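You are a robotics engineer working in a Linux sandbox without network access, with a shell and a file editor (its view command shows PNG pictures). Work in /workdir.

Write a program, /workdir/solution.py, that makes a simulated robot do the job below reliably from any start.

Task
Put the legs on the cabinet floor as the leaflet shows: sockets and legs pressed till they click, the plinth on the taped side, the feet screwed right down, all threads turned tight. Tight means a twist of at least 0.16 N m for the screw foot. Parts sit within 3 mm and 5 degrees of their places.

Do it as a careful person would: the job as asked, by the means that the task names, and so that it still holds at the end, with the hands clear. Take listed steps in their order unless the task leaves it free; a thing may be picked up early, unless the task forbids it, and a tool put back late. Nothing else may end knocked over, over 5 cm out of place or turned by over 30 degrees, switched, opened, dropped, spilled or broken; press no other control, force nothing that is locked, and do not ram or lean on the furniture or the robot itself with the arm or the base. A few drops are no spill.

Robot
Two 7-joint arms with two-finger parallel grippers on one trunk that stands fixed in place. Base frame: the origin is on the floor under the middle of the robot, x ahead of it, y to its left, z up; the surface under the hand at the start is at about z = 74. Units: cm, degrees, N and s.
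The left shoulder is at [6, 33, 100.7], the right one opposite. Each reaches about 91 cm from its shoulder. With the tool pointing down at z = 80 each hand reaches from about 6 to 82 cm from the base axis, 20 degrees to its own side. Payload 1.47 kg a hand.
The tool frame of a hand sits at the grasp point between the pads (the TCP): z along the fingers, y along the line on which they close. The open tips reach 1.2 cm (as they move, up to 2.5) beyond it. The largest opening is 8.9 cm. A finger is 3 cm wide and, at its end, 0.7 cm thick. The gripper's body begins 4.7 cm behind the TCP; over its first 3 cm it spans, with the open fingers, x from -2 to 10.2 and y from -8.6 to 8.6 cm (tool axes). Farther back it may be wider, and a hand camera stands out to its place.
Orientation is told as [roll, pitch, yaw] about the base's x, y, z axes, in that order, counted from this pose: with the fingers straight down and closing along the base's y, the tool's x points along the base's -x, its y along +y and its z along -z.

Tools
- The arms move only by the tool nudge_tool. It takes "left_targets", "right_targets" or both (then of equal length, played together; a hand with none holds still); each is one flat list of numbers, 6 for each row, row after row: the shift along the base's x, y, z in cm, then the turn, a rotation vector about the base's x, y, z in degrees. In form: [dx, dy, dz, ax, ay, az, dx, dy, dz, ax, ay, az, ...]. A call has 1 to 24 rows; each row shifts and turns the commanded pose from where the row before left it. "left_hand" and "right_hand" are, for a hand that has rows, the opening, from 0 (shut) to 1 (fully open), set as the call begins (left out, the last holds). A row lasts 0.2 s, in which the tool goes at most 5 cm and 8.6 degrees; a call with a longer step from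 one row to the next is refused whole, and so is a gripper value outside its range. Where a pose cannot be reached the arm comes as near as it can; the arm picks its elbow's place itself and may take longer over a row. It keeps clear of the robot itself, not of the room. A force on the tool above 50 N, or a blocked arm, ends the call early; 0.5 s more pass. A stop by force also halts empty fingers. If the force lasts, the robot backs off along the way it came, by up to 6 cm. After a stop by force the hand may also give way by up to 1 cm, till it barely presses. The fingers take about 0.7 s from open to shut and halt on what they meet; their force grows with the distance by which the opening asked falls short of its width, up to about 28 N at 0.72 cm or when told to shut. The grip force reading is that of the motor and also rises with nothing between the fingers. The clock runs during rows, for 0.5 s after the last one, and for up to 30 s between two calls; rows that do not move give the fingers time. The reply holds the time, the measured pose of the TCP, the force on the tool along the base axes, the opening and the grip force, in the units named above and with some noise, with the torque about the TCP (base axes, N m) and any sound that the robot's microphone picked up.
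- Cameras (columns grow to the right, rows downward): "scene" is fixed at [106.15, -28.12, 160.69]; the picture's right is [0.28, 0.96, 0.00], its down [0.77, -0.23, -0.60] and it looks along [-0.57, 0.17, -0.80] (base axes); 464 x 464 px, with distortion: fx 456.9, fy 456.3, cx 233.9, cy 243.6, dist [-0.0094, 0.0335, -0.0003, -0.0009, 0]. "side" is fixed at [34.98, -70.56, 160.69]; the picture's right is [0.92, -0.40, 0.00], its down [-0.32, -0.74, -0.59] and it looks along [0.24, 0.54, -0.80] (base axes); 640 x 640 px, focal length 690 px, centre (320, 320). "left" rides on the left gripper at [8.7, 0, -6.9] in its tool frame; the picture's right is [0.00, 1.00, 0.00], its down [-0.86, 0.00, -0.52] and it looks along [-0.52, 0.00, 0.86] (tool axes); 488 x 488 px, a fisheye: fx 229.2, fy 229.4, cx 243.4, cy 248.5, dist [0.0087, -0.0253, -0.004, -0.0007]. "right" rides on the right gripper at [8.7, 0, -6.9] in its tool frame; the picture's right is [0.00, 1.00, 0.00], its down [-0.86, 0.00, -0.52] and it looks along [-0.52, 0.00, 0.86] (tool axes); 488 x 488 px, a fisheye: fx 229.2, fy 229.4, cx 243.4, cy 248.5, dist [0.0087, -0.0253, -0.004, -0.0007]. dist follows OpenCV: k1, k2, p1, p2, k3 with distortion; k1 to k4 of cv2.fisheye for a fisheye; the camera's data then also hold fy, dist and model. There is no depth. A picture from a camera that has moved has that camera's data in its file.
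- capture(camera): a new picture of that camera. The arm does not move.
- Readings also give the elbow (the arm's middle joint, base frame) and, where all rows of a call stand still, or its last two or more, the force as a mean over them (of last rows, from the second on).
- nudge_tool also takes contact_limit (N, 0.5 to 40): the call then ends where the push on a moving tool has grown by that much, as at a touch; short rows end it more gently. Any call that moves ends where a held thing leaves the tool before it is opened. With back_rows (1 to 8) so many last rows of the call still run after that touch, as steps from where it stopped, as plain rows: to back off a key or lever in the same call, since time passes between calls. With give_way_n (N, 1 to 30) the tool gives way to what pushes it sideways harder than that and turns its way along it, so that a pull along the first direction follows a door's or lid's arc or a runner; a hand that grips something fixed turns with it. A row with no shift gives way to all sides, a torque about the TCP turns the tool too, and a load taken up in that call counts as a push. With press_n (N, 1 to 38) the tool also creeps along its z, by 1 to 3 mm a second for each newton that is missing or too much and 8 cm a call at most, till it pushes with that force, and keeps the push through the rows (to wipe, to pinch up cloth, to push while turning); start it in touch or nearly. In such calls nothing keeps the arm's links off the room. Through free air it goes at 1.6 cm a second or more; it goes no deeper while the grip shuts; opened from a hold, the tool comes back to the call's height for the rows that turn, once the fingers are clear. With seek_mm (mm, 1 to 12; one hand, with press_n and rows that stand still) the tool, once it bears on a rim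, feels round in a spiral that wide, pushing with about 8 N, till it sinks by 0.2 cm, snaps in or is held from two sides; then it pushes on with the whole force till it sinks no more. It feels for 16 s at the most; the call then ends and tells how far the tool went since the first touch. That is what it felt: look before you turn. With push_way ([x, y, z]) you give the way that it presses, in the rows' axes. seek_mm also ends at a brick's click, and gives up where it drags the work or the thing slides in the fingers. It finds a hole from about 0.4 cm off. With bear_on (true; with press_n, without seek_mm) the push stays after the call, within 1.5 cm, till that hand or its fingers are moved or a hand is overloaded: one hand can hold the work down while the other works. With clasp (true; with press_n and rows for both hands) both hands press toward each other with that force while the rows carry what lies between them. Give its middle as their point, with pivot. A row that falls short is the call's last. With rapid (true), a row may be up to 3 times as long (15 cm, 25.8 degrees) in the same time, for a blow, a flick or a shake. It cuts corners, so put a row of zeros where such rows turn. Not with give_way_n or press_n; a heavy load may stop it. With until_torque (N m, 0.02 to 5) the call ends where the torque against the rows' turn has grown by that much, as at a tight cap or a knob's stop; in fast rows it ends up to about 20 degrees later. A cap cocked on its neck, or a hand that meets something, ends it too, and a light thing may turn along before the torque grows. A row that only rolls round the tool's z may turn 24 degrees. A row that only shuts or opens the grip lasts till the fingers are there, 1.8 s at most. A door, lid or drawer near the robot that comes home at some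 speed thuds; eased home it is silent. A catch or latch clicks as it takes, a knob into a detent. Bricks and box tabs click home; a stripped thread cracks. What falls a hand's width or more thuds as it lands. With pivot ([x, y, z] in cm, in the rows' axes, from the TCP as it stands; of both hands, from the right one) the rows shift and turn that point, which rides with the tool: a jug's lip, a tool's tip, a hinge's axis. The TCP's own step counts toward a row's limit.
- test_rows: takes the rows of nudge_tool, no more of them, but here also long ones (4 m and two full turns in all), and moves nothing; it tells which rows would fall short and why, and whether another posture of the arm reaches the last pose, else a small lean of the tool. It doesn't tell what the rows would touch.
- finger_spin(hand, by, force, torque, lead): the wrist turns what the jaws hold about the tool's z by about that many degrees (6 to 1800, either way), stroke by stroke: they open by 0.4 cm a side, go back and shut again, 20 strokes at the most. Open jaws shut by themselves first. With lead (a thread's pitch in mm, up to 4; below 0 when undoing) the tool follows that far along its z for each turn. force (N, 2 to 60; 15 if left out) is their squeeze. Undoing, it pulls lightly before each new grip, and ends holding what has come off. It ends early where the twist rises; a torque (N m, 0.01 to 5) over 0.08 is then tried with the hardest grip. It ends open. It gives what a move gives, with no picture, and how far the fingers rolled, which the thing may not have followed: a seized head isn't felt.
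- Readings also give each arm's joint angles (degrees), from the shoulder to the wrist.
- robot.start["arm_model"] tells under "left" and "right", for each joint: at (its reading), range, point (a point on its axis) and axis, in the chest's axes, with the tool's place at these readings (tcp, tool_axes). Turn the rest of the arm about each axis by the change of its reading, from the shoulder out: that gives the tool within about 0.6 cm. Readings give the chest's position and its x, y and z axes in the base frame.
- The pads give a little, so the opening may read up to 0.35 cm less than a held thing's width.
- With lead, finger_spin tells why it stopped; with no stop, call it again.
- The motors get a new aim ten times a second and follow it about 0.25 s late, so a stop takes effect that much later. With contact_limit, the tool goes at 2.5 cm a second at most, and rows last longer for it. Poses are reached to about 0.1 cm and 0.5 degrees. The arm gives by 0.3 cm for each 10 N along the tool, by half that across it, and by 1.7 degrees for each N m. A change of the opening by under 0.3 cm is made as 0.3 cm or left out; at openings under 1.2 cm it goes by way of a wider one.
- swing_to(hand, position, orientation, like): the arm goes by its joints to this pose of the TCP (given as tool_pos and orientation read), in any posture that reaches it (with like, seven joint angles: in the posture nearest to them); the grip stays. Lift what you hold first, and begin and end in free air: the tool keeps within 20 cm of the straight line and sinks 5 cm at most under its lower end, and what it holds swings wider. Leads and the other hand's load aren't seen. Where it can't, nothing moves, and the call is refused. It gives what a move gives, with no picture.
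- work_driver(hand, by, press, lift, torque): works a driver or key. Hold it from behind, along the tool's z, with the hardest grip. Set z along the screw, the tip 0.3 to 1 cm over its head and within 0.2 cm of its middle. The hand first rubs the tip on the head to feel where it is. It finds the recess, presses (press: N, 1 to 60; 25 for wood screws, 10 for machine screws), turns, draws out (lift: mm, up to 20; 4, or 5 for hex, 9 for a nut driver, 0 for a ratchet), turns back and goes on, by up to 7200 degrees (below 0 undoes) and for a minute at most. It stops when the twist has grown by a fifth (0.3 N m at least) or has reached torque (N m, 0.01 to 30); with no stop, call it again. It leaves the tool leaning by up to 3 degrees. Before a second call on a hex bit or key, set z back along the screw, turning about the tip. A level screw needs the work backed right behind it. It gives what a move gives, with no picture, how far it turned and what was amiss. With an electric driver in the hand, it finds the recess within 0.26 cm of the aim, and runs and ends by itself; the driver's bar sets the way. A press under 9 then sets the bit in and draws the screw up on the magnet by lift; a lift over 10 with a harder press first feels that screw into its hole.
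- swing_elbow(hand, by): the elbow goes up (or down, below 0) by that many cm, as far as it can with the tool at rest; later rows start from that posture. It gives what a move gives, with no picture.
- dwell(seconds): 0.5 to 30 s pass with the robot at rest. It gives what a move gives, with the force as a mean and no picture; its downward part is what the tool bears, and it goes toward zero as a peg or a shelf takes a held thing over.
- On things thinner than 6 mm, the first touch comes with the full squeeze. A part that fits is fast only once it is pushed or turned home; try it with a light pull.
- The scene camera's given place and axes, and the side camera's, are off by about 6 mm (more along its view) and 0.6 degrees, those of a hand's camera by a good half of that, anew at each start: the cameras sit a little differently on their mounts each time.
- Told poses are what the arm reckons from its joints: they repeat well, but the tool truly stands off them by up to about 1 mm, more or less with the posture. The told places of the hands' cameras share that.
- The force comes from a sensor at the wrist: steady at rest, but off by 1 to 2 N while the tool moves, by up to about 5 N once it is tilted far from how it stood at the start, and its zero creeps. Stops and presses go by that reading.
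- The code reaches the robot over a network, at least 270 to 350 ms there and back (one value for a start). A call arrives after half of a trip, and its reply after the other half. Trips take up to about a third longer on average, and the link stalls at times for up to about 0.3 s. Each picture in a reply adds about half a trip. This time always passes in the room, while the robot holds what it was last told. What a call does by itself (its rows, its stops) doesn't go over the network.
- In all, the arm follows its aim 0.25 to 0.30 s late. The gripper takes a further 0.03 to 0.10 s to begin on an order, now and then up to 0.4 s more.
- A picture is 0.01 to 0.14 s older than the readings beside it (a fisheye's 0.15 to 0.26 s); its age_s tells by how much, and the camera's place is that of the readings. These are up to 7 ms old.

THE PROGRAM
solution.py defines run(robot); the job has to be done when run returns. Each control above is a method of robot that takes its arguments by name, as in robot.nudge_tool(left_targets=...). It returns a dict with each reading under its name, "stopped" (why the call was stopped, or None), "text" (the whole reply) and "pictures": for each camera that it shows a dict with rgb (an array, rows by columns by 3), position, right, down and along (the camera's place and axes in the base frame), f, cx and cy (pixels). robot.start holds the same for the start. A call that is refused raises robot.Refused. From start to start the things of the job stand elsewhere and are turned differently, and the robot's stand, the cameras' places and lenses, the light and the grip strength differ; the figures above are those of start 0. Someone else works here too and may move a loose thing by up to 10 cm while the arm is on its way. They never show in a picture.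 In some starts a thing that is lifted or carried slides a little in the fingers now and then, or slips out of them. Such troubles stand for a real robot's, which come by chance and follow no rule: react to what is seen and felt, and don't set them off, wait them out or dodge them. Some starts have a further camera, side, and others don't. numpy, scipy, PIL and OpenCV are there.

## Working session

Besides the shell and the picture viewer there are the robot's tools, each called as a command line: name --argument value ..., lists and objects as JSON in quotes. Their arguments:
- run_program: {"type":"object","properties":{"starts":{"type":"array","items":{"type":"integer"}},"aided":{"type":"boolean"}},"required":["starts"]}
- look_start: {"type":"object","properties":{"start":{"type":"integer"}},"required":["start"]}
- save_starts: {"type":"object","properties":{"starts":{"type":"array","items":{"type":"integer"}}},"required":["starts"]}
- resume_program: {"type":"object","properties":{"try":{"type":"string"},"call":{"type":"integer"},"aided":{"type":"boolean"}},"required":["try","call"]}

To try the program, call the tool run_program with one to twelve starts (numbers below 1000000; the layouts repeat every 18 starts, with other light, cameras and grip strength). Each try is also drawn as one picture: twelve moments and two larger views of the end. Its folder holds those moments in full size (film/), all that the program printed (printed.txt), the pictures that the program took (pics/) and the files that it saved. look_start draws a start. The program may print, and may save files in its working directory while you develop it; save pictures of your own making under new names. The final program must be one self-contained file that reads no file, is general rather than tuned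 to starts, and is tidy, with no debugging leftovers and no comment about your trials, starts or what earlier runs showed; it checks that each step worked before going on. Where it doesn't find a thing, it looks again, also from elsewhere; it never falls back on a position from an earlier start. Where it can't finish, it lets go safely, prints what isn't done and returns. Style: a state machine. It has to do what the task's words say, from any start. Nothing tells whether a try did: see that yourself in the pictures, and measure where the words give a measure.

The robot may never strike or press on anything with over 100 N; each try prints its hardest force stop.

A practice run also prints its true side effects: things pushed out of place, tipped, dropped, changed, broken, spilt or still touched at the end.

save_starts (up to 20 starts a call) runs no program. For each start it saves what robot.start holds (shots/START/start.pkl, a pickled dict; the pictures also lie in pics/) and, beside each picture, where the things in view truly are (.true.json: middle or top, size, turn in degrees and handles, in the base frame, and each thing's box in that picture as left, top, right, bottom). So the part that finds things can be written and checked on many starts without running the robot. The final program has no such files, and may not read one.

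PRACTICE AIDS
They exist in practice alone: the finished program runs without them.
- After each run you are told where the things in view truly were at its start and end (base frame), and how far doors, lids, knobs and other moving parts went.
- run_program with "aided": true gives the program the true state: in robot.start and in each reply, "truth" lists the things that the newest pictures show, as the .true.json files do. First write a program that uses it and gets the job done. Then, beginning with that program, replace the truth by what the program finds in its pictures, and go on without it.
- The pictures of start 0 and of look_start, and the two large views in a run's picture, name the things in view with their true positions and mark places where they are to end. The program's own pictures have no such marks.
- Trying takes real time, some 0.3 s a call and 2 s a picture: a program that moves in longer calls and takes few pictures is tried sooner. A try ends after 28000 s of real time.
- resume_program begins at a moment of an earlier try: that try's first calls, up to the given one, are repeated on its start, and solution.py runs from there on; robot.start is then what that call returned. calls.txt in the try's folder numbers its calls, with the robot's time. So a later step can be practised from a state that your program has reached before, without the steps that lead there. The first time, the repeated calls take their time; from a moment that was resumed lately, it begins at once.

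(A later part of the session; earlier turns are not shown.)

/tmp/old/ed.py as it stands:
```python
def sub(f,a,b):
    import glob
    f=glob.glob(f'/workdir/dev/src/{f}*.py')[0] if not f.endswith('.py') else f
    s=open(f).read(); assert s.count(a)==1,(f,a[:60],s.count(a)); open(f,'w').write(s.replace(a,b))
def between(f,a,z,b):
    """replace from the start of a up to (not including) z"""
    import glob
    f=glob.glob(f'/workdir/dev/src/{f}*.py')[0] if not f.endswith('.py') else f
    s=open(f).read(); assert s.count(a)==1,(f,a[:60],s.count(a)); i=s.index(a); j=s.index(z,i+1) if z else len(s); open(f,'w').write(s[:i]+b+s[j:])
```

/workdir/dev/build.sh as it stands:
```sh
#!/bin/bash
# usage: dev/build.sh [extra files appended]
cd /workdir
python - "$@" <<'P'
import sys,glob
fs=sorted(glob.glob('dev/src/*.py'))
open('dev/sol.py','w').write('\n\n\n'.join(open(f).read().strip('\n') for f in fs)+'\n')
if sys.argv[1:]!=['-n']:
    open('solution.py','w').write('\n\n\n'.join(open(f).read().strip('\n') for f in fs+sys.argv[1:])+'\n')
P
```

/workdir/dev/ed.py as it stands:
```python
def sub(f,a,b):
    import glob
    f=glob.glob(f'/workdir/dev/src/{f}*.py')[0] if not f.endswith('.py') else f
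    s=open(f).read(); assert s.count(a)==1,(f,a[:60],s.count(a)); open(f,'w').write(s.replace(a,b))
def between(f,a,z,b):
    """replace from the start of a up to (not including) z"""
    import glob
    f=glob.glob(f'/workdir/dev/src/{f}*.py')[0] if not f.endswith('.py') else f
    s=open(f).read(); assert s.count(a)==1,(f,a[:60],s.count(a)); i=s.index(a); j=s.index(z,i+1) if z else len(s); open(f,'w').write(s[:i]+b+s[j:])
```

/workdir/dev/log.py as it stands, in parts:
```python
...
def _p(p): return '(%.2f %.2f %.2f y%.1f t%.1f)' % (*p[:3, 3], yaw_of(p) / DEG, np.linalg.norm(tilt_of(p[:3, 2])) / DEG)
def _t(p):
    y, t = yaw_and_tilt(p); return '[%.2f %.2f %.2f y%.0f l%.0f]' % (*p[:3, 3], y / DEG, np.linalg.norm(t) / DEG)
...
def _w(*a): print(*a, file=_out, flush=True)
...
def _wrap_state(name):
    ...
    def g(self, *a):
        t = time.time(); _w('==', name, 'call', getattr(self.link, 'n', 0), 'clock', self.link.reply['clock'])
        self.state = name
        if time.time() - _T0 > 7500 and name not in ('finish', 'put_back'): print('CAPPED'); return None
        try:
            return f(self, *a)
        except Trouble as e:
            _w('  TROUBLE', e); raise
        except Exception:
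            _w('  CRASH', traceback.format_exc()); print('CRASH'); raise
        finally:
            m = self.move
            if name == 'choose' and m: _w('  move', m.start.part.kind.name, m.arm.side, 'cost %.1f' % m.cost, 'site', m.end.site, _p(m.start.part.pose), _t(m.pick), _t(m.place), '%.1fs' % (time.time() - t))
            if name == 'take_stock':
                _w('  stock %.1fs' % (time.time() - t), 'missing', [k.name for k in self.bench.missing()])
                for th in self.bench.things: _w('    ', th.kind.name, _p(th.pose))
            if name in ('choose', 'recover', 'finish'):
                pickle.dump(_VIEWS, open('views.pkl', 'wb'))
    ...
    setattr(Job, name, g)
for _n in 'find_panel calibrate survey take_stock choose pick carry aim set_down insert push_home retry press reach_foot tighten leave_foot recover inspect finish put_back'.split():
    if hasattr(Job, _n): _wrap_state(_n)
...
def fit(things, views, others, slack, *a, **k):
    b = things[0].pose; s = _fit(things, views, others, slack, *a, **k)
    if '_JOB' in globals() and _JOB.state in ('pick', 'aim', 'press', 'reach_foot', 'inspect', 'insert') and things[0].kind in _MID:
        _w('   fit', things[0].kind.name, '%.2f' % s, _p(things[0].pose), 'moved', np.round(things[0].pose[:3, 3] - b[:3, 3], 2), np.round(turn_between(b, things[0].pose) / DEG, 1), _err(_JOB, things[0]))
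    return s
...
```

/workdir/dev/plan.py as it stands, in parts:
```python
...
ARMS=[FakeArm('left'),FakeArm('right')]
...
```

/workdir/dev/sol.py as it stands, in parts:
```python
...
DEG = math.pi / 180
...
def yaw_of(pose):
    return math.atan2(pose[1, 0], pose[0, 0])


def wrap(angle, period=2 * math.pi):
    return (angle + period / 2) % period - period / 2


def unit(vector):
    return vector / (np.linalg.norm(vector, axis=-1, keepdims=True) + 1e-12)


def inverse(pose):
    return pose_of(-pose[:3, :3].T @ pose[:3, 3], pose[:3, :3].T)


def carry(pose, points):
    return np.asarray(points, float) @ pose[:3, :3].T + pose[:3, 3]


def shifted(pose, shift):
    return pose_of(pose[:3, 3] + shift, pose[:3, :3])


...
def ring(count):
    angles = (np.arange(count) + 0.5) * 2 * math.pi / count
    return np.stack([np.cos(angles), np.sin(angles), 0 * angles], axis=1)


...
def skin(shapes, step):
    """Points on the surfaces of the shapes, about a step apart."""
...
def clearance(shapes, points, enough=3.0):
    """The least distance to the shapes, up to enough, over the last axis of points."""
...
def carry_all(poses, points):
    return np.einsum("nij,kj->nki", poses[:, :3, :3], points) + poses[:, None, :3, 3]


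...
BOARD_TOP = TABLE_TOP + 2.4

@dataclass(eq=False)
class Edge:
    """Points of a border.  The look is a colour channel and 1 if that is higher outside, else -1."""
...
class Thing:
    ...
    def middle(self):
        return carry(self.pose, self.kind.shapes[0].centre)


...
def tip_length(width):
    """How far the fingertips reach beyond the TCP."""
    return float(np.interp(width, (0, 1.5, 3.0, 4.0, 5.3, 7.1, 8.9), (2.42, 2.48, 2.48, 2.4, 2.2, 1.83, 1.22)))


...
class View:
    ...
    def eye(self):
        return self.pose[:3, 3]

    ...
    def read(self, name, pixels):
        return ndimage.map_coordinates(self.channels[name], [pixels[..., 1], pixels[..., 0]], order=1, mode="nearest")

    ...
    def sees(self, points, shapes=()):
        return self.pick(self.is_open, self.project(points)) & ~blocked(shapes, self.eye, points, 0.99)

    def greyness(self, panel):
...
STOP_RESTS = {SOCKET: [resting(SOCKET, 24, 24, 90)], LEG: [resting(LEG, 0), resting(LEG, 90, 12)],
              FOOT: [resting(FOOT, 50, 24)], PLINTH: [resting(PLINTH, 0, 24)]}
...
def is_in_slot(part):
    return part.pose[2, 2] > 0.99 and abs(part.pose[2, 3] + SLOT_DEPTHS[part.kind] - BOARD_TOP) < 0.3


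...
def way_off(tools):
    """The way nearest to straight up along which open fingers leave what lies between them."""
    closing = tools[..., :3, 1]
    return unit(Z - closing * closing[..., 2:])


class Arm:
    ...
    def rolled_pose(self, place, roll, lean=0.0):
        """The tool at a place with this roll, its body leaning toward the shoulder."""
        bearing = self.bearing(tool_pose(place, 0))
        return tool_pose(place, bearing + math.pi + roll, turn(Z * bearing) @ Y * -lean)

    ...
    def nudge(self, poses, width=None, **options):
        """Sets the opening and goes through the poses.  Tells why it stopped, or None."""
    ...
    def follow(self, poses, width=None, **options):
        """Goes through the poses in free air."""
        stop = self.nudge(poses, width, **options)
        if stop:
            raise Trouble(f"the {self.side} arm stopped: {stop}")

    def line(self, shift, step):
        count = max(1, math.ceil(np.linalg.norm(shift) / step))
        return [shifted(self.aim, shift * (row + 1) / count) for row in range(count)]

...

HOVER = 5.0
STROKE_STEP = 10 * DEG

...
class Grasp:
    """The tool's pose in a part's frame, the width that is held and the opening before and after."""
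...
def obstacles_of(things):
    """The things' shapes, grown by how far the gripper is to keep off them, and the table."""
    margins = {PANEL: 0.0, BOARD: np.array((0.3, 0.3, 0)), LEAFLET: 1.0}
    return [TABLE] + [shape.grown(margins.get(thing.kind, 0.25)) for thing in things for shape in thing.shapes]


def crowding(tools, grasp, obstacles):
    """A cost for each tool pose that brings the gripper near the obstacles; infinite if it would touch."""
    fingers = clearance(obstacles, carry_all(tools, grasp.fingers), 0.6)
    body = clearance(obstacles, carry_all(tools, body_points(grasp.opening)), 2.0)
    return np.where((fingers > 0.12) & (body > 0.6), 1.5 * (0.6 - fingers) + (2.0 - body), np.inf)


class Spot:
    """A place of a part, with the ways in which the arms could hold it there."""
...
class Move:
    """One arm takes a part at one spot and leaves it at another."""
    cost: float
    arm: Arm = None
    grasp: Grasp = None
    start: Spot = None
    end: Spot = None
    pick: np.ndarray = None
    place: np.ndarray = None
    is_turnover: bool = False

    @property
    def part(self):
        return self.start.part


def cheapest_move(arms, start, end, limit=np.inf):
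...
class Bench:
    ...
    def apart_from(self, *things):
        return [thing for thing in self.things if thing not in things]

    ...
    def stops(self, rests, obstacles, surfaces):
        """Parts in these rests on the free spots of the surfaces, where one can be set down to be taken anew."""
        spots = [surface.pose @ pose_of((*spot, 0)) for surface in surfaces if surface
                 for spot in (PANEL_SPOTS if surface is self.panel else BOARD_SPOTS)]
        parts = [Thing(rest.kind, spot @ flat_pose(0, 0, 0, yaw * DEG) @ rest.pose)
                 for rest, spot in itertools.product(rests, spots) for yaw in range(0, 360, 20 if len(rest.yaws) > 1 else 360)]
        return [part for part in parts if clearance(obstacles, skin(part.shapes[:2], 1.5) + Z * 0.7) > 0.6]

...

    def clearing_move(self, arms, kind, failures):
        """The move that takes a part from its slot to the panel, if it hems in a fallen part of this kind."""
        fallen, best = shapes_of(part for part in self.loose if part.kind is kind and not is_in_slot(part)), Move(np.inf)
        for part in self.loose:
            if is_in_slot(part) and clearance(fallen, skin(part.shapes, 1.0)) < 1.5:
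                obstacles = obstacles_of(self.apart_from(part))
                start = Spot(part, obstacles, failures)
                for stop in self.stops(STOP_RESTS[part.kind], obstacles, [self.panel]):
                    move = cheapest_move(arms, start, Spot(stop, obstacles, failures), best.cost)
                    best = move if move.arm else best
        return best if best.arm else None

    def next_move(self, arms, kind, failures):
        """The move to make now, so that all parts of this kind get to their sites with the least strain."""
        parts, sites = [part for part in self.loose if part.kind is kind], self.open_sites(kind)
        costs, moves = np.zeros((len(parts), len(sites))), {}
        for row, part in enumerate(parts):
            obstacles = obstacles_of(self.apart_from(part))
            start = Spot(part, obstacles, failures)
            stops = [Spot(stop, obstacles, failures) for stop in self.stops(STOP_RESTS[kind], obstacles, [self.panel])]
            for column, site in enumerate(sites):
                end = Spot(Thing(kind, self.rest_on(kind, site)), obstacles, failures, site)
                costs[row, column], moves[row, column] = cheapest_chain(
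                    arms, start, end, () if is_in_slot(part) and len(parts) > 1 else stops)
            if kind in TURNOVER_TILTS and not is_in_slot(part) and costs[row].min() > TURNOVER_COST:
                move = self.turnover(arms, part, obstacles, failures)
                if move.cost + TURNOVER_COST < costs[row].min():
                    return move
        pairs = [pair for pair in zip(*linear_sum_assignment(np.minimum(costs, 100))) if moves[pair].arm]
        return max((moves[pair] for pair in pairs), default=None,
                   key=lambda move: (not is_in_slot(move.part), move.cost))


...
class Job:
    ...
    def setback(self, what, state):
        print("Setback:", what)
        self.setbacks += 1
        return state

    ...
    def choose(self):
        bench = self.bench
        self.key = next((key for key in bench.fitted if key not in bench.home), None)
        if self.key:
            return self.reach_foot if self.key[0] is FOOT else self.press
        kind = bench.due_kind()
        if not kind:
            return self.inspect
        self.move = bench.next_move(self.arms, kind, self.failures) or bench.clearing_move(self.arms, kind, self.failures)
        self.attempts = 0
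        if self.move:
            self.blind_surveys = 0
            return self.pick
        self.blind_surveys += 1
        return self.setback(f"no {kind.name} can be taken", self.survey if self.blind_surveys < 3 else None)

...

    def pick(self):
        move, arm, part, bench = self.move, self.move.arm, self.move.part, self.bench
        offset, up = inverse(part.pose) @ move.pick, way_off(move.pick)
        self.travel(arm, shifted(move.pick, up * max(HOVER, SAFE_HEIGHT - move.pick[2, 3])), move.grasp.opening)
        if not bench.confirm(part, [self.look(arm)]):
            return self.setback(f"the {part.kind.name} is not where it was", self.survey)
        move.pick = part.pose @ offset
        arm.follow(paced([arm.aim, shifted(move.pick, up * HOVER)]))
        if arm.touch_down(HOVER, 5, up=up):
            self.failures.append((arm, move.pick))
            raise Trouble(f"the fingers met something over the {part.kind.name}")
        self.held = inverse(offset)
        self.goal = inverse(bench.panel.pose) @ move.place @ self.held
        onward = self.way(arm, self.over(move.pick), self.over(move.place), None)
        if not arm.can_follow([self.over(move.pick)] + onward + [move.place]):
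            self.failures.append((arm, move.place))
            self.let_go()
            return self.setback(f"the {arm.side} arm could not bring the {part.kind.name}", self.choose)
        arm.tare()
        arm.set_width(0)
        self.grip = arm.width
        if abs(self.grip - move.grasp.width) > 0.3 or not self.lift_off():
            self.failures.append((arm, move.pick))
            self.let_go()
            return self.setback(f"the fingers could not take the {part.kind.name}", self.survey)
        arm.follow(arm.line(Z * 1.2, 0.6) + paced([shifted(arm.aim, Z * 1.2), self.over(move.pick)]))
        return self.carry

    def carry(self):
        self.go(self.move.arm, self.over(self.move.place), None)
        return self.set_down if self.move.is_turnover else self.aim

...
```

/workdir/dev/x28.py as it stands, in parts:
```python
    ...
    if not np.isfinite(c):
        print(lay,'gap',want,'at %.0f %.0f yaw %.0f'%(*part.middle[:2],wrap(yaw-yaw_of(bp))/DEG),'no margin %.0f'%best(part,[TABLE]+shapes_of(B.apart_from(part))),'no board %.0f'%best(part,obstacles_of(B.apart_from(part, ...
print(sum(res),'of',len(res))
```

```bash
cd /workdir/dev; python3 - <<'E'
from ed import *
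sub('60','''HOVER = 5.0
''','''HOVER, SHOVE = 5.0, 4.5
''')
sub('60','''    """One arm takes a part at one spot and leaves it at another."""''','''    """One arm takes a part at one spot and leaves it at another, or shoves it along the table by a shift."""''')
sub('60','''    is_turnover: bool = False
''','''    is_turnover: bool = False
    shove: np.ndarray = None
''')
sub('60','''@dataclass(eq=False)
class Turning:''','''def ways_out(part, obstacles, panel):
    """The ways along which a part can slide without nearing the table's edges, each with the room that it then has."""
    points, before = skin(part.shapes, 0.8), part.middle - panel.middle
    walls = [shape for shape in obstacles if skin([shape], 400)[:, 2].max() > points[:, 2].min() + 0.8]
    for way in ring(36):
        after = before + way * SHOVE
        rooms = clearance(walls, points + way * np.linspace(0, SHOVE, 6)[:, None, None])
        is_safe = after[0] > min(before[0], -10) - 0.5 and abs(after[1]) < max(abs(before[1]), 38) + 0.5
        if is_safe and rooms.min() > min(rooms[0], 0) - 0.2:
            yield way, rooms[-1]


def best_shove(arms, part, obstacles, failures, panel):
    """The move in which shut fingers push a part into the open, low down or from over a board's edge."""
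    grasp, floor, choices = Grasp(np.eye(4), 0, 0), skin(part.shapes, 0.8)[:, 2].min(), []
    for (way, room), arm, roll, lean, height, aside in itertools.product(
            ways_out(part, obstacles, panel), arms, range(-135, 136, 45), (0, 22, 44),
            (floor + 0.4, BOARD_TOP + 0.3), (0, 2.5, -2.5)):
        tool = arm.rolled_pose(part.middle, roll * DEG, lean * DEG)
        shift = part.middle + aside * np.cross(Z, way) - carry(tool, Z * tip_length(0))
        tool = shifted(tool, np.r_[shift[:2], height - carry(tool, grasp.fingers)[:, 2].min()])
        repeats = sum(math.dist(failed[:3, 3], tool[:3, 3] - 3 * way) < 2.5 for _, failed in failures)
        strain = arm.strain(np.array([shifted(tool, way * step) for step in (-4, 2)])).max()
        choices.append((strain + 0.4 * abs(aside) + 3 * repeats - 2.5 * room, arm, tool, way))
    for cost, arm, tool, way in sorted((one for one in choices if one[0] < np.inf), key=lambda one: one[0]):
        path = np.array([shifted(tool, way * step) for step in np.arange(-8, SHOVE + 2, 0.25)])
        gaps = clearance(part.shapes, carry_all(path, grasp.fingers))
        first = np.argmax(gaps < 0.6) - 1
        if first >= 0 and gaps.min() < -0.45:
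            pick = path[first]
            lowering = np.array([shifted(pick, way_off(pick) * rise) for rise in np.linspace(0, HOVER, 4)])
            pushing = np.array([shifted(pick, way * step) for step in np.linspace(0, SHOVE + 0.7, 5)])
            if max(crowding(lowering, grasp, obstacles + part.shapes).max(), crowding(pushing, grasp, obstacles).max()) < np.inf:
                return Move(cost, arm, grasp, Spot(part, obstacles, failures), pick=pick, shove=way * (SHOVE + 0.7))
    return None


@dataclass(eq=False)
class Turning:''')
between('70','    def clearing_move(self','    def next_move(self','''    def clearing_move(self, arms, fallen, failures):
        """The move that takes a part from its slot to the panel, if it hems in the fallen one."""
        best = Move(np.inf)
        for part in self.loose:
            if is_in_slot(part) and clearance(fallen.shapes, skin(part.shapes, 1.0)) < 1.5:
                obstacles = obstacles_of(self.apart_from(part))
                start = Spot(part, obstacles, failures)
                for stop in self.stops(STOP_RESTS[part.kind], obstacles, [self.panel]):
                    move = cheapest_move(arms, start, Spot(stop, obstacles, failures), best.cost)
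                    best = move if move.arm else best
        return best if best.arm else None

    def freeing_move(self, arms, kind, failures):
        """A move that makes room round a fallen part of this kind, or None."""
        for part in self.loose:
            if part.kind is kind and not is_in_slot(part):
                move = (self.clearing_move(arms, part, failures)
                        or best_shove(arms, part, obstacles_of(self.apart_from(part)), failures, self.panel))
                if move:
                    return move
        return None

''')
sub('80',"bench.clearing_move(self.arms, kind, self.failures)","bench.freeing_move(self.arms, kind, self.failures)")
sub('80','''            return self.pick
''','''            return self.approach
''')
sub('80','''    def pick(self):
        move, arm, part, bench''','''    def approach(self):
        """Lowers the fingers at the part, after a close look at it."""
        move, arm, part, bench''')
sub('80','''        self.held = inverse(offset)
''','''        return self.pick if move.shove is None else self.shove

    def shove(self):
        move, arm = self.move, self.move.arm
        self.failures.append((arm, move.pick))
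        arm.nudge(arm.line(move.shove, 0.25), contact_limit=4)
        arm.follow(arm.line(-unit(move.shove) * 0.5, 0.5))
        arm.follow(arm.line(Z * HOVER, 1.7))
        return self.setback(f"a {move.part.kind.name} had to be pushed into the open", self.survey)

    def pick(self):
        move, arm, part, bench = self.move, self.move.arm, self.move.part, self.bench
        self.held = inverse(move.pick) @ part.pose
''')
sub('log.py',"choose pick carry","choose approach shove pick carry")
sub('log.py',"('pick', 'aim',","('approach', 'aim',")
sub('log.py',"            if name == 'choose' and m: _w(","            if name == 'choose' and m and m.shove is not None: _w('  shove', m.part.kind.name, m.arm.side, 'cost %.1f' % m.cost, _p(m.part.pose), _t(m.pick), m.shove.round(1), '%.1fs' % (time.time() - t))\n            elif name == 'choose' and m: _w(")
E
./build.sh -n; pkill -f x27.py; python3 - <<'E'
s=open('x28.py').read()
i=s.index("        print(lay,'gap'"); j=s.index("print(sum(res)")
s=s[:i]+'''        line='%d gap %s at %.0f %.0f yaw %.0f'%(lay,want,*part.middle[:2],wrap(yaw-yaw_of(bp))/DEG); F=[]; t=time.time()
        for _ in range(3):
            m=best_shove(ARMS,part,obstacles_of(B.apart_from(part)),F,B.panel)
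            if not m: line+=' | NONE'; break
            part.pose=shifted(part.pose,unit(m.shove)*SHOVE); F.append((m.arm,m.pick)); c=best(part,obstacles_of(B.apart_from(part)))
            line+=' | c%.0f dir %.0f z%.1f l%d -> %.0f'%(m.cost,math.atan2(m.shove[1],m.shove[0])/DEG,carry(m.pick,m.grasp.fingers)[:,2].min(),lean(m.pick),c)
            if np.isfinite(c): break
        print(line,'%.0fs'%(time.time()-t),flush=True)
'''+s[j:]
open('x29.py','w').write(s)
E
(timeout 560 python3 x29.py 1 60 foot > v/o3.txt 2>&1 &); timeout 560 python3 x29.py 1 200 leg; cat v/o3.txt
```

```text
14 gap 0.3 at 85 19 yaw -100 | c-1 dir 85 z74.4 l22 -> 5 7s
11 gap 0.8 at 78 23 yaw -31 | c5 dir 175 z74.4 l22 -> inf | NONE 78s
13 gap 0 at 75 17 yaw -95 | c1 dir -95 z74.4 l22 -> 7 3s
9 gap 0.3 at 85 17 yaw -89 | NONE 8s
9 gap 0 at 87 21 yaw -45 | NONE 10s
4 gap 0 at 86 17 yaw 123 | c3 dir 75 z74.4 l44 -> 9 8s
13 gap 0 at 77 18 yaw 41 | c3 dir -135 z74.4 l22 -> inf | NONE 12s
9 gap 0 at 87 19 yaw 123 | NONE 11s
2 gap 0 at 81 5 yaw -131 | c-3 dir 75 z74.4 l22 -> 6 2s
1 gap 0.3 at 87 28 yaw -60 | c1 dir 85 z74.4 l22 -> 8 5s
4 gap 2 at 88 9 yaw 45 | c5 dir -125 z74.4 l44 -> inf | NONE 11s
8 gap 0.8 at 73 5 yaw -159 | c-1 dir 5 z74.4 l22 -> 5 15s
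8 gap 0 at 73 2 yaw 15 | NONE 27s
6 gap 0.3 at 75 10 yaw 107 | c-2 dir 85 z74.4 l22 -> 4 6s
14 gap 2 at 89 16 yaw 30 | c3 dir -105 z74.4 l44 -> inf | NONE 25s
4 gap 2 at 88 18 yaw -57 | c-4 dir 75 z74.4 l22 -> 11 2s
14 gap 0 at 86 24 yaw -136 | c-2 dir 75 z74.4 l22 -> 10 4s
6 gap 2 at 78 10 yaw 1 | c-6 dir 65 z74.4 l22 -> 5 3s
9 gap 0 at 88 21 yaw 149 | c1 dir 45 z74.4 l44 -> 8 2s
2 gap 0.8 at 81 5 yaw -131 | c-3 dir 75 z74.4 l22 -> 6 2s
1 gap 0 at 87 30 yaw 112 | c-3 dir 75 z74.4 l22 -> 6 4s
8 gap 0 at 73 5 yaw -142 | c2 dir -5 z74.4 l22 -> inf | c-3 dir 35 z74.4 l22 -> 7 30s
8 gap 0.3 at 73 3 yaw 176 | NONE 32s
9 gap 0 at 88 27 yaw 147 | c1 dir -95 z74.4 l22 -> inf | c1 dir 55 z74.4 l44 -> 8 4s
4 gap 0 at 86 7 yaw 5 | NONE 6s
2 gap 0.8 at 81 5 yaw -125 | c-0 dir 85 z74.4 l22 -> inf | c-4 dir 75 z74.4 l22 -> 5 8s
4 gap 0.3 at 85 22 yaw -113 | c-3 dir -75 z74.4 l22 -> 6 4s
14 gap 0.8 at 86 19 yaw 119 | c-2 dir 75 z74.4 l22 -> inf | c-2 dir -95 z74.4 l22 -> 9 9s
2 gap 0.3 at 80 1 yaw 64 | c5 dir 75 z74.4 l44 -> 6 7s
1 gap 0 at 88 33 yaw -48 | c1 dir -65 z74.4 l44 -> inf | c-1 dir -95 z74.4 l44 -> inf | c1 dir 95 z74.4 l44 -> inf 11s
160 of 190
12 gap 0.8 at 74 -37 yaw -139 | c-1 dir -95 z76.7 l0 -> 5 2s
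14 gap 0.3 at 86 -36 yaw -109 | c-5 dir -55 z76.7 l22 -> inf | c2 dir -25 z76.7 l44 -> inf | c1 dir 25 z76.7 l44 -> inf 5s
6 gap 0.8 at 75 -39 yaw -104 | c-6 dir -55 z76.7 l22 -> 3 1s
9 gap 0 at 82 -28 yaw -95 | c-7 dir -55 z76.7 l22 -> 5 2s
6 gap 0.3 at 74 -30 yaw 97 | c-1 dir 115 z76.7 l0 -> inf | c-2 dir 85 z76.7 l0 -> inf | c-2 dir 95 z76.7 l0 -> 4 6s
15 gap 2 at 72 -40 yaw 142 | c-1 dir 115 z76.7 l0 -> 5 3s
15 gap 0 at 70 -50 yaw -92 | c-5 dir -75 z76.7 l0 -> 3 1s
12 gap 0 at 74 -49 yaw 64 | c-7 dir 55 z76.7 l22 -> 3 1s
0 gap 0.8 at 75 -35 yaw -78 | c-0 dir -95 z76.7 l22 -> inf | c-2 dir -85 z74.4 l0 -> inf | c-2 dir -85 z76.7 l22 -> inf 3s
10 gap 0.8 at 79 -40 yaw -144 | c-1 dir -85 z76.7 l22 -> 4 1s
17 gap 0.3 at 75 -33 yaw 12 | c-3 dir 105 z76.7 l22 -> 5 1s
2 gap 0 at 80 -46 yaw -58 | c-7 dir -45 z76.7 l22 -> 6 2s
8 gap 0 at 70 -40 yaw 93 | c-3 dir -75 z74.4 l0 -> inf | c-7 dir -65 z74.4 l0 -> 2 4s
9 gap 0.8 at 83 -37 yaw -110 | c-7 dir 55 z76.7 l22 -> 5 2s
3 gap 0 at 82 -44 yaw 106 | c-7 dir 35 z76.7 l22 -> 5 2s
6 gap 0.3 at 74 -31 yaw 34 | c-0 dir 115 z76.7 l0 -> 6 2s
16 gap 0.8 at 80 -44 yaw 75 | c-3 dir 85 z76.7 l22 -> inf | c-4 dir 95 z76.7 l22 -> 3 3s
13 gap 0 at 76 -40 yaw -92 | c-7 dir 55 z76.7 l22 -> 3 1s
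6 gap 0 at 75 -32 yaw 105 | c1 dir 105 z76.7 l22 -> inf | c-1 dir 95 z76.7 l0 -> inf | c-2 dir 95 z76.7 l0 -> inf 6s
9 gap 0.3 at 83 -39 yaw -95 | c-7 dir 55 z76.7 l22 -> 5 2s
14 gap 0 at 84 -22 yaw -71 | c0 dir 85 z76.7 l22 -> inf | c-0 dir 75 z76.7 l22 -> inf | NONE 12s
16 gap 0 at 80 -51 yaw 130 | c-7 dir -45 z76.7 l22 -> 4 2s
6 gap 0.8 at 75 -36 yaw 32 | c-2 dir -75 z76.7 l0 -> 4 1s
6 gap 0.3 at 75 -33 yaw -123 | c1 dir 105 z76.7 l22 -> inf | c-1 dir 95 z76.7 l0 -> inf | c-2 dir 95 z76.7 l0 -> 4 6s
17 gap 0.3 at 75 -35 yaw -31 | c-1 dir 95 z76.7 l0 -> 6 1s
17 gap 0.8 at 75 -42 yaw -84 | c-4 dir -65 z76.7 l22 -> 3 1s
27 of 53
```

```bash
cd /workdir; ls; ls dev dev/src dev/keep; wc -l dev/src/*.py solution.py
```

```text
dev
pics
runs
shots
solution.py
start0
trace.txt
dev:
a1.py
a2.py
a3.py
a4.py
a5.py
a6.py
a7.py
a8.py
base0.py
build.sh
cam0.py
e1.py
e2.py
e3.py
e4.py
e5.py
e_drop.py
e_elbow.py
e_inject.py
ed.py
fk.py
keep
lg.py
log.py
mkaim.py
mkdrop.py
mont.py
off.py
plan.py
pv.py
rep.py
sol.py
src
sw.py
t1.py
t2.py
t3.py
t4.py
t5.py
t6.py
t7.py
tr.py
truth.py
truth.txt
v
x1.py
x10.py
x11.py
x12.py
x13.py
x14.py
x15.py
x16.py
x17.py
x18.py
x19.py
x2.py
x20.py
x21.py
x22.py
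x23.py
x24.py
x25.py
x26.py
x27.py
x28.py
x29.py
x3.py
x4.py
x5.py
x6.py
x7.py
x8.py
x9.py

dev/keep:
src_015
src_017
src_018

dev/src:
10_geometry.py
20_models.py
30_camera.py
40_finding.py
50_arms.py
60_planning.py
70_bench.py
80_job.py
   184 dev/src/10_geometry.py
   163 dev/src/20_models.py
   289 dev/src/30_camera.py
   328 dev/src/40_finding.py
   248 dev/src/50_arms.py
   306 dev/src/60_planning.py
   227 dev/src/70_bench.py
   509 dev/src/80_job.py
  2205 solution.py
  4459 total
```

```bash
cd /workdir/dev; cat src/60_planning.py
```

```text
# --------------------------------------------------------------------------
# Grasps and ways
# --------------------------------------------------------------------------

HOVER, SHOVE = 5.0, 4.5
STROKE_STEP = 10 * DEG


@dataclass(eq=False)
class Grasp:
    """The tool's pose in a part's frame, the width that is held and the opening before and after."""
    tool: np.ndarray
    width: float
    opening: float
    cost: float = 0.0

    @cached_property
    def fingers(self):
        return np.concatenate([finger_points(self.opening), finger_points(self.width)])


def side_grasp(width, play, lean, lowest, corner=None, yaw=0, cost=0.0):
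    """A grasp across a part's axis, leaning about the closing line.

    The pads' lowest corner is at the height lowest and that far from the axis.
    With a lean above zero the camera is on the high side.
    """
    lean *= DEG
    axes, side = turn(Y * lean) @ DOWNWARD, math.copysign(1, lean)
    if corner is None:
        corner = max(0.7, 1.5 * math.cos(lean) - 1.3 * abs(math.sin(lean)))
    tips = np.array((side * corner, 0, lowest)) + 1.5 * side * axes[:, 0]
    tool = flat_pose(0, 0, 0, yaw * DEG) @ pose_of(tips - tip_length(width) * axes[:, 2], axes)
    return Grasp(tool, width, width + play, cost + (lean / (35 * DEG)) ** 2)


def pad_grasp(width, opening, axes, point, depth, offset, cost):
    """A grasp with this point of the part between the pads, that deep behind their tips and that far off their middle."""
    return Grasp(pose_of(point + axes @ (offset, 0, depth - tip_length(width)), axes), width, opening, cost)


def end_grasp(depth, offset, side):
    """A grasp on a leg's two end faces."""
    axes = np.array([side * Y, side * Z, X]).T
    return pad_grasp(LEG_HEIGHT, WIDEST, axes, Z * LEG_HEIGHT / 2, depth, offset, 3 - depth + abs(offset))


def lying_grasp(height, lean, side):
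    """A grasp across a lying leg, that far from its lower end, leaning along it."""
    lean *= DEG
    depth = (1.15 - 1.5 * abs(math.sin(lean))) / math.cos(lean)
    return pad_grasp(2.84, 4.7, turn(Y * side * (math.pi / 2 + lean)) @ DOWNWARD, Z * height, depth, 0,
                     2 + 2 * lean ** 2 + 0.4 * abs(height - LEG_HEIGHT / 2))


def stud_grasp(lean):
    """A grasp on a foot's stud from its free end."""
    grasp = side_grasp(1.62, 2.2, lean, 1.55, 0.1)
    return Grasp(pose_of(Z * FOOT_HEIGHT, turn(Y * math.pi)) @ grasp.tool, grasp.width, grasp.opening)


def flange_grasp(lean):
    """A grasp on the rim of a socket's flange."""
    return pad_grasp(5.76, 7.6, turn(Y * lean * DEG) @ DOWNWARD, Z * 0.18, 0.9, 0, 1)


def plinth_grasp(lean, yaw, aside):
    """A grasp on the plinth's upper edge, that far aside of its middle."""
    grasp = side_grasp(1.52, 2.6, lean, 3.7, yaw=yaw, cost=2.5 * abs(aside))
    return replace(grasp, tool=shifted(grasp.tool, X * aside))


LEANS = (0, 10, 15, 20, 25, 30, 35, 40, -10, -20, -30, -40)
GRASPS = {
    SOCKET: [side_grasp(3.92, 1.9, lean, 0.65, yaw=yaw) for lean in LEANS for yaw in (0, 90)],
    LEG: [side_grasp(2.84, 2.2, lean, 4.6) for lean in LEANS]
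    + [side_grasp(2.84, 2.2, lean, 4.2, 3 * math.cos(lean * DEG) - 1.15, cost=0.5) for lean in (-36, -42, -50, 45, 60)]
    + [lying_grasp(*choice) for choice in itertools.product((1.8, 3.9, 6.0), (0, 15, -15, 28, -28, 40), (1, -1))]
    + [lying_grasp(*choice) for choice in itertools.product((0.5, 7.3), (0, 15, -15), (1, -1))]
    + [end_grasp(0.9, 0, side) for side in (1, -1)]
    + [end_grasp(0.45, offset, side) for offset in (0, 0.5, -0.5, 0.9, -0.9) for side in (1, -1)],
    FOOT: [side_grasp(4.76, 1.6, lean, lowest, cost=0.3 * lowest) for lean in LEANS + (50, -50) for lowest in (1.2, 1.95)]
    + [pad_grasp(4.76, 6.4, turn(Y * lean * DEG) @ DOWNWARD, Z * 2.55, 0.9, 0, 3) for lean in (65, -65, 80, -80)],
    PLINTH: [plinth_grasp(*choice) for choice in itertools.product((0, 10, -10, 20, -20), (0, 180), (0, 4.5, -4.5))],
}
TURNOVER_GRASPS = {
    SOCKET: [side_grasp(3.92, 1.9, lean, 1.2) for lean in (0, 20, -20, 40, -40)]
    + [flange_grasp(side * lean) for lean in (50, 70, 90, 110, 130, 145) for side in (1, -1)],
    LEG: GRASPS[LEG],
    FOOT: GRASPS[FOOT] + [stud_grasp(side * lean) for lean in (25, 40, 50, 65, 80) for side in (1, -1)],
}
SYMMETRIES = {kind: np.array([flat_pose(0, 0, 0, index * 2 * math.pi / count) for index in range(count)])
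              for kind, count in ((SOCKET, 2), (LEG, 36), (FOOT, 36), (PLINTH, 1))}


def obstacles_of(things):
    """The things' shapes, grown by how far the gripper is to keep off them, and the table."""
    margins = {PANEL: 0.0, BOARD: np.array((0.3, 0.3, 0)), LEAFLET: 1.0}
    return [TABLE] + [shape.grown(margins.get(thing.kind, 0.25)) for thing in things for shape in thing.shapes]


def crowding(tools, grasp, obstacles):
    """A cost for each tool pose that brings the gripper near the obstacles; infinite if it would touch."""
    fingers = clearance(obstacles, carry_all(tools, grasp.fingers), 0.6)
    body = clearance(obstacles, carry_all(tools, body_points(grasp.opening)), 2.0)
    return np.where((fingers > 0.12) & (body > 0.6), 1.5 * (0.6 - fingers) + (2.0 - body), np.inf)


class Spot:
    """A place of a part, with the ways in which the arms could hold it there."""

    def __init__(self, part, obstacles, failures, site=None, grasps=None, turns=None):
        self.part, self.obstacles, self.failures, self.site = part, obstacles, failures, site
        self.grasps = grasps or GRASPS[part.kind]
        turns = SYMMETRIES[part.kind] if turns is None else turns
        self.tools = part.pose @ turns[None] @ np.array([grasp.tool for grasp in self.grasps])[:, None]
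        self.strains, self.holds = {}, {}

    def strain(self, arm):
        """The arm's strain for each grasp and turn, raised near the poses that have failed."""
        if arm not in self.strains:
            strain = arm.strain(self.tools)
            for failed in (tool for who, tool in self.failures if who is arm):
                likeness = (self.tools[..., :3, :3] * failed[:3, :3]).sum(axis=(-1, -2))
                is_near = np.linalg.norm(self.tools[..., :3, 3] - failed[:3, 3], axis=-1) < 3
                strain = strain + 6 * is_near * ramp(likeness, 2.85, 3.0)
            self.strains[arm] = strain
        return self.strains[arm]

    def hold(self, arm, index):
        """The cost and the tool pose of the best turn of this grasp."""
        if (arm, index) not in self.holds:
            costs, tools = self.strain(arm)[index].copy(), self.tools[index]
            able, grasp = np.isfinite(costs), self.grasps[index]
            if able.any():
                above = tools[able]
                above[:, :3, 3] += way_off(above) * HOVER
                costs[able] += np.maximum(crowding(tools[able], grasp, self.obstacles),
                                          crowding(above, grasp, self.obstacles))
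            self.holds[arm, index] = costs.min(), tools[np.argmin(costs)]
        return self.holds[arm, index]


@dataclass(eq=False)
class Move:
    """One arm takes a part at one spot and leaves it at another, or shoves it along the table by a shift."""
    cost: float
    arm: Arm = None
    grasp: Grasp = None
    start: Spot = None
    end: Spot = None
    pick: np.ndarray = None
    place: np.ndarray = None
    is_turnover: bool = False
    shove: np.ndarray = None

    @property
    def part(self):
        return self.start.part


def cheapest_move(arms, start, end, limit=np.inf):
    grasps, best = start.grasps, Move(limit)
    bounds = [(start.strain(arm)[index].min() + end.strain(arm)[index].min() + grasp.cost, arm, index)
              for arm in arms for index, grasp in enumerate(grasps)]
    for bound, arm, index in sorted(bounds, key=lambda entry: entry[0]):
        if bound >= best.cost:
            break
        cost, pick = start.hold(arm, index)
        if cost < best.cost:
            more, place = end.hold(arm, index)
            if cost + more + grasps[index].cost < best.cost:
                best = Move(cost + more + grasps[index].cost, arm, grasps[index], start, end, pick, place)
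    return best if best.arm else Move(np.inf)


def cheapest_chain(arms, start, end, stops, extra=6.0):
    """The cost of getting a part from start to end, by way of a stop if that is better, and the first move."""
    first = cheapest_move(arms, start, end)
    total = first.cost
    for stop in stops if total > extra + 3 else ():
        second = cheapest_move(arms, stop, end, total - extra)
        if second.arm:
            move = cheapest_move(arms, start, stop, total - extra - second.cost)
            if move.arm:
                total, first = move.cost + second.cost + extra, move
    return total, first


def ways_out(part, obstacles, panel):
    """The ways along which a part can slide without nearing the table's edges, each with the room that it then has."""
    points, before = skin(part.shapes, 0.8), part.middle - panel.middle
    walls = [shape for shape in obstacles if skin([shape], 400)[:, 2].max() > points[:, 2].min() + 0.8]
    for way in ring(36):
        after = before + way * SHOVE
        rooms = clearance(walls, points + way * np.linspace(0, SHOVE, 6)[:, None, None])
        is_safe = after[0] > min(before[0], -10) - 0.5 and abs(after[1]) < max(abs(before[1]), 38) + 0.5
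        if is_safe and rooms.min() > min(rooms[0], 0) - 0.2:
            yield way, rooms[-1]


def best_shove(arms, part, obstacles, failures, panel):
    """The move in which shut fingers push a part into the open, low down or from over a board's edge."""
    grasp, floor, choices = Grasp(np.eye(4), 0, 0), skin(part.shapes, 0.8)[:, 2].min(), []
    for (way, room), arm, roll, lean, height, aside in itertools.product(
            ways_out(part, obstacles, panel), arms, range(-135, 136, 45), (0, 22, 44),
            (floor + 0.4, BOARD_TOP + 0.3), (0, 2.5, -2.5)):
        tool = arm.rolled_pose(part.middle, roll * DEG, lean * DEG)
        shift = part.middle + aside * np.cross(Z, way) - carry(tool, Z * tip_length(0))
        tool = shifted(tool, np.r_[shift[:2], height - carry(tool, grasp.fingers)[:, 2].min()])
        repeats = sum(math.dist(failed[:3, 3], tool[:3, 3] - 3 * way) < 2.5 for _, failed in failures)
        strain = arm.strain(np.array([shifted(tool, way * step) for step in (-4, 2)])).max()
        choices.append((strain + 0.4 * abs(aside) + 3 * repeats - 2.5 * room, arm, tool, way))
    for cost, arm, tool, way in sorted((one for one in choices if one[0] < np.inf), key=lambda one: one[0]):
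        path = np.array([shifted(tool, way * step) for step in np.arange(-8, SHOVE + 2, 0.25)])
        gaps = clearance(part.shapes, carry_all(path, grasp.fingers))
        first = np.argmax(gaps < 0.6) - 1
        if first >= 0 and gaps.min() < -0.45:
            pick = path[first]
            lowering = np.array([shifted(pick, way_off(pick) * rise) for rise in np.linspace(0, HOVER, 4)])
            pushing = np.array([shifted(pick, way * step) for step in np.linspace(0, SHOVE + 0.7, 5)])
            if max(crowding(lowering, grasp, obstacles + part.shapes).max(), crowding(pushing, grasp, obstacles).max()) < np.inf:
                return Move(cost, arm, grasp, Spot(part, obstacles, failures), pick=pick, shove=way * (SHOVE + 0.7))
    return None


@dataclass(eq=False)
class Turning:
    """One arm turns a foot clockwise, in strokes that begin with the tool at this pose in the foot's frame."""
    arm: Arm
    grasp: Grasp
    foot: Thing
    start: np.ndarray
    stroke: float
    angle: float = 0.0
    total: float = 0.0
    is_snug: bool = False

    def arc(self, end, step, sink=0.0):
        """Tool poses from the present angle round the foot to another, sinking on the way."""
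        parts = np.linspace(0, 1, max(1, math.ceil(abs(end - self.angle) / step)) + 1)[1:]
        return [self.foot.pose @ flat_pose(0, 0, -sink * part ** 0.5, -self.angle - (end - self.angle) * part) @ self.start
                for part in parts]


def best_turning(arms, foot, obstacles, failures):
    """The way to turn a foot with the longest easy stroke."""
    spot, found = Spot(foot, obstacles, failures), []
    for arm, (index, grasp) in itertools.product(arms, enumerate(GRASPS[FOOT])):
        tools, strain = spot.tools[index], spot.strain(arm)[index]
        if carry(grasp.tool, grasp.fingers)[:, 2].min() > 1.5 or grasp.cost > 2.9 or np.isfinite(strain).sum() < 6:
            continue
        order = np.argsort(-arm.roll(tools))
        tools, costs = tools[order], (strain + crowding(tools, grasp, obstacles))[order]
        for first, last in itertools.combinations(range(len(tools)), 2):
            found.append((12 * math.log(last - first) - costs[first:last + 1].max() - grasp.cost,
                          (arm, grasp, foot, inverse(foot.pose) @ tools[first], (last - first) * STROKE_STEP)))
    best = best_of(found, -np.inf)
    if not best:
        raise Trouble("neither hand can turn a foot")
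    return Turning(*best)


def best_touch(arms, part, obstacles, failures):
    """The arm, the opening and the tool pose with which the fingertips bear on the middle of a part's top."""
    width, top = {SOCKET: 2.6, LEG: 1.3}.get(part.kind, 0), max(shape.high[2] for shape in part.kind.shapes)
    grasps = [side_grasp(width, 0, lean, top, 0 if lean else 1.5) for lean in LEANS]
    spot = Spot(part, obstacles, failures, grasps=grasps, turns=SYMMETRIES[LEG])
    found = [(-spot.hold(arm, index)[0] - grasp.cost, (arm, width, spot.hold(arm, index)[1]))
             for arm in arms for index, grasp in enumerate(grasps)]
    best = best_of(found, -np.inf)
    if not best:
        raise Trouble(f"neither hand can press the {part.kind.name}")
    return best


def route(arm, start, goal, obstacles, width, load=None, is_present=True):
    """Tool poses from start to goal: up, across as low as is free, and down.

    The load is the points of what the hand holds, in the tool's frame.
    """
    points = np.concatenate([finger_points(width), body_points(width)] + ([] if load is None else [load]))
    lowest = max(start[2, 3], goal[2, 3])
    for height in np.arange(lowest, max(lowest, 112) + 0.1, 1.5):
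        for bulge in (0, 5, 10):
            up, over = (shifted(pose, Z * (height - pose[2, 3])) for pose in (start, goal))
            across = [up] + arm.sweep(up, over, is_present)
            bends = np.sin(np.linspace(0, math.pi, len(across))) * min(bulge, len(across) / 2)
            across = [arm.within_reach(shifted(pose, -X * bend)) for pose, bend in zip(across, bends)]
            ends = [min(1.2, clearance(obstacles, carry(pose, points)) - 0.05) for pose in (start, goal)]
            needs = np.full(len(across), 1.2)
            needs[[0, -1]] = ends
            if (clearance(obstacles, carry_all(np.array(across), points), 1.3) >= needs).all():
                return paced([start] + across + [goal])
    raise Trouble(f"no free way for the {arm.side} arm")


def paced(poses):
    """The poses after the first, with more between them where a step is too long for a row."""
    rows = []
    for start, end in zip(poses, poses[1:]):
        shift, spin = end[:3, 3] - start[:3, 3], turn_between(start, end)
        count = math.ceil(max(np.linalg.norm(shift) / 3.6, np.linalg.norm(spin) / (8.3 * DEG)) - 1e-4)
        rows += [pose_of(start[:3, 3] + shift * part, turn(spin * part) @ start[:3, :3])
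                 for part in np.arange(1, count + 1) / max(count, 1)]
    return rows or poses[-1:]
```

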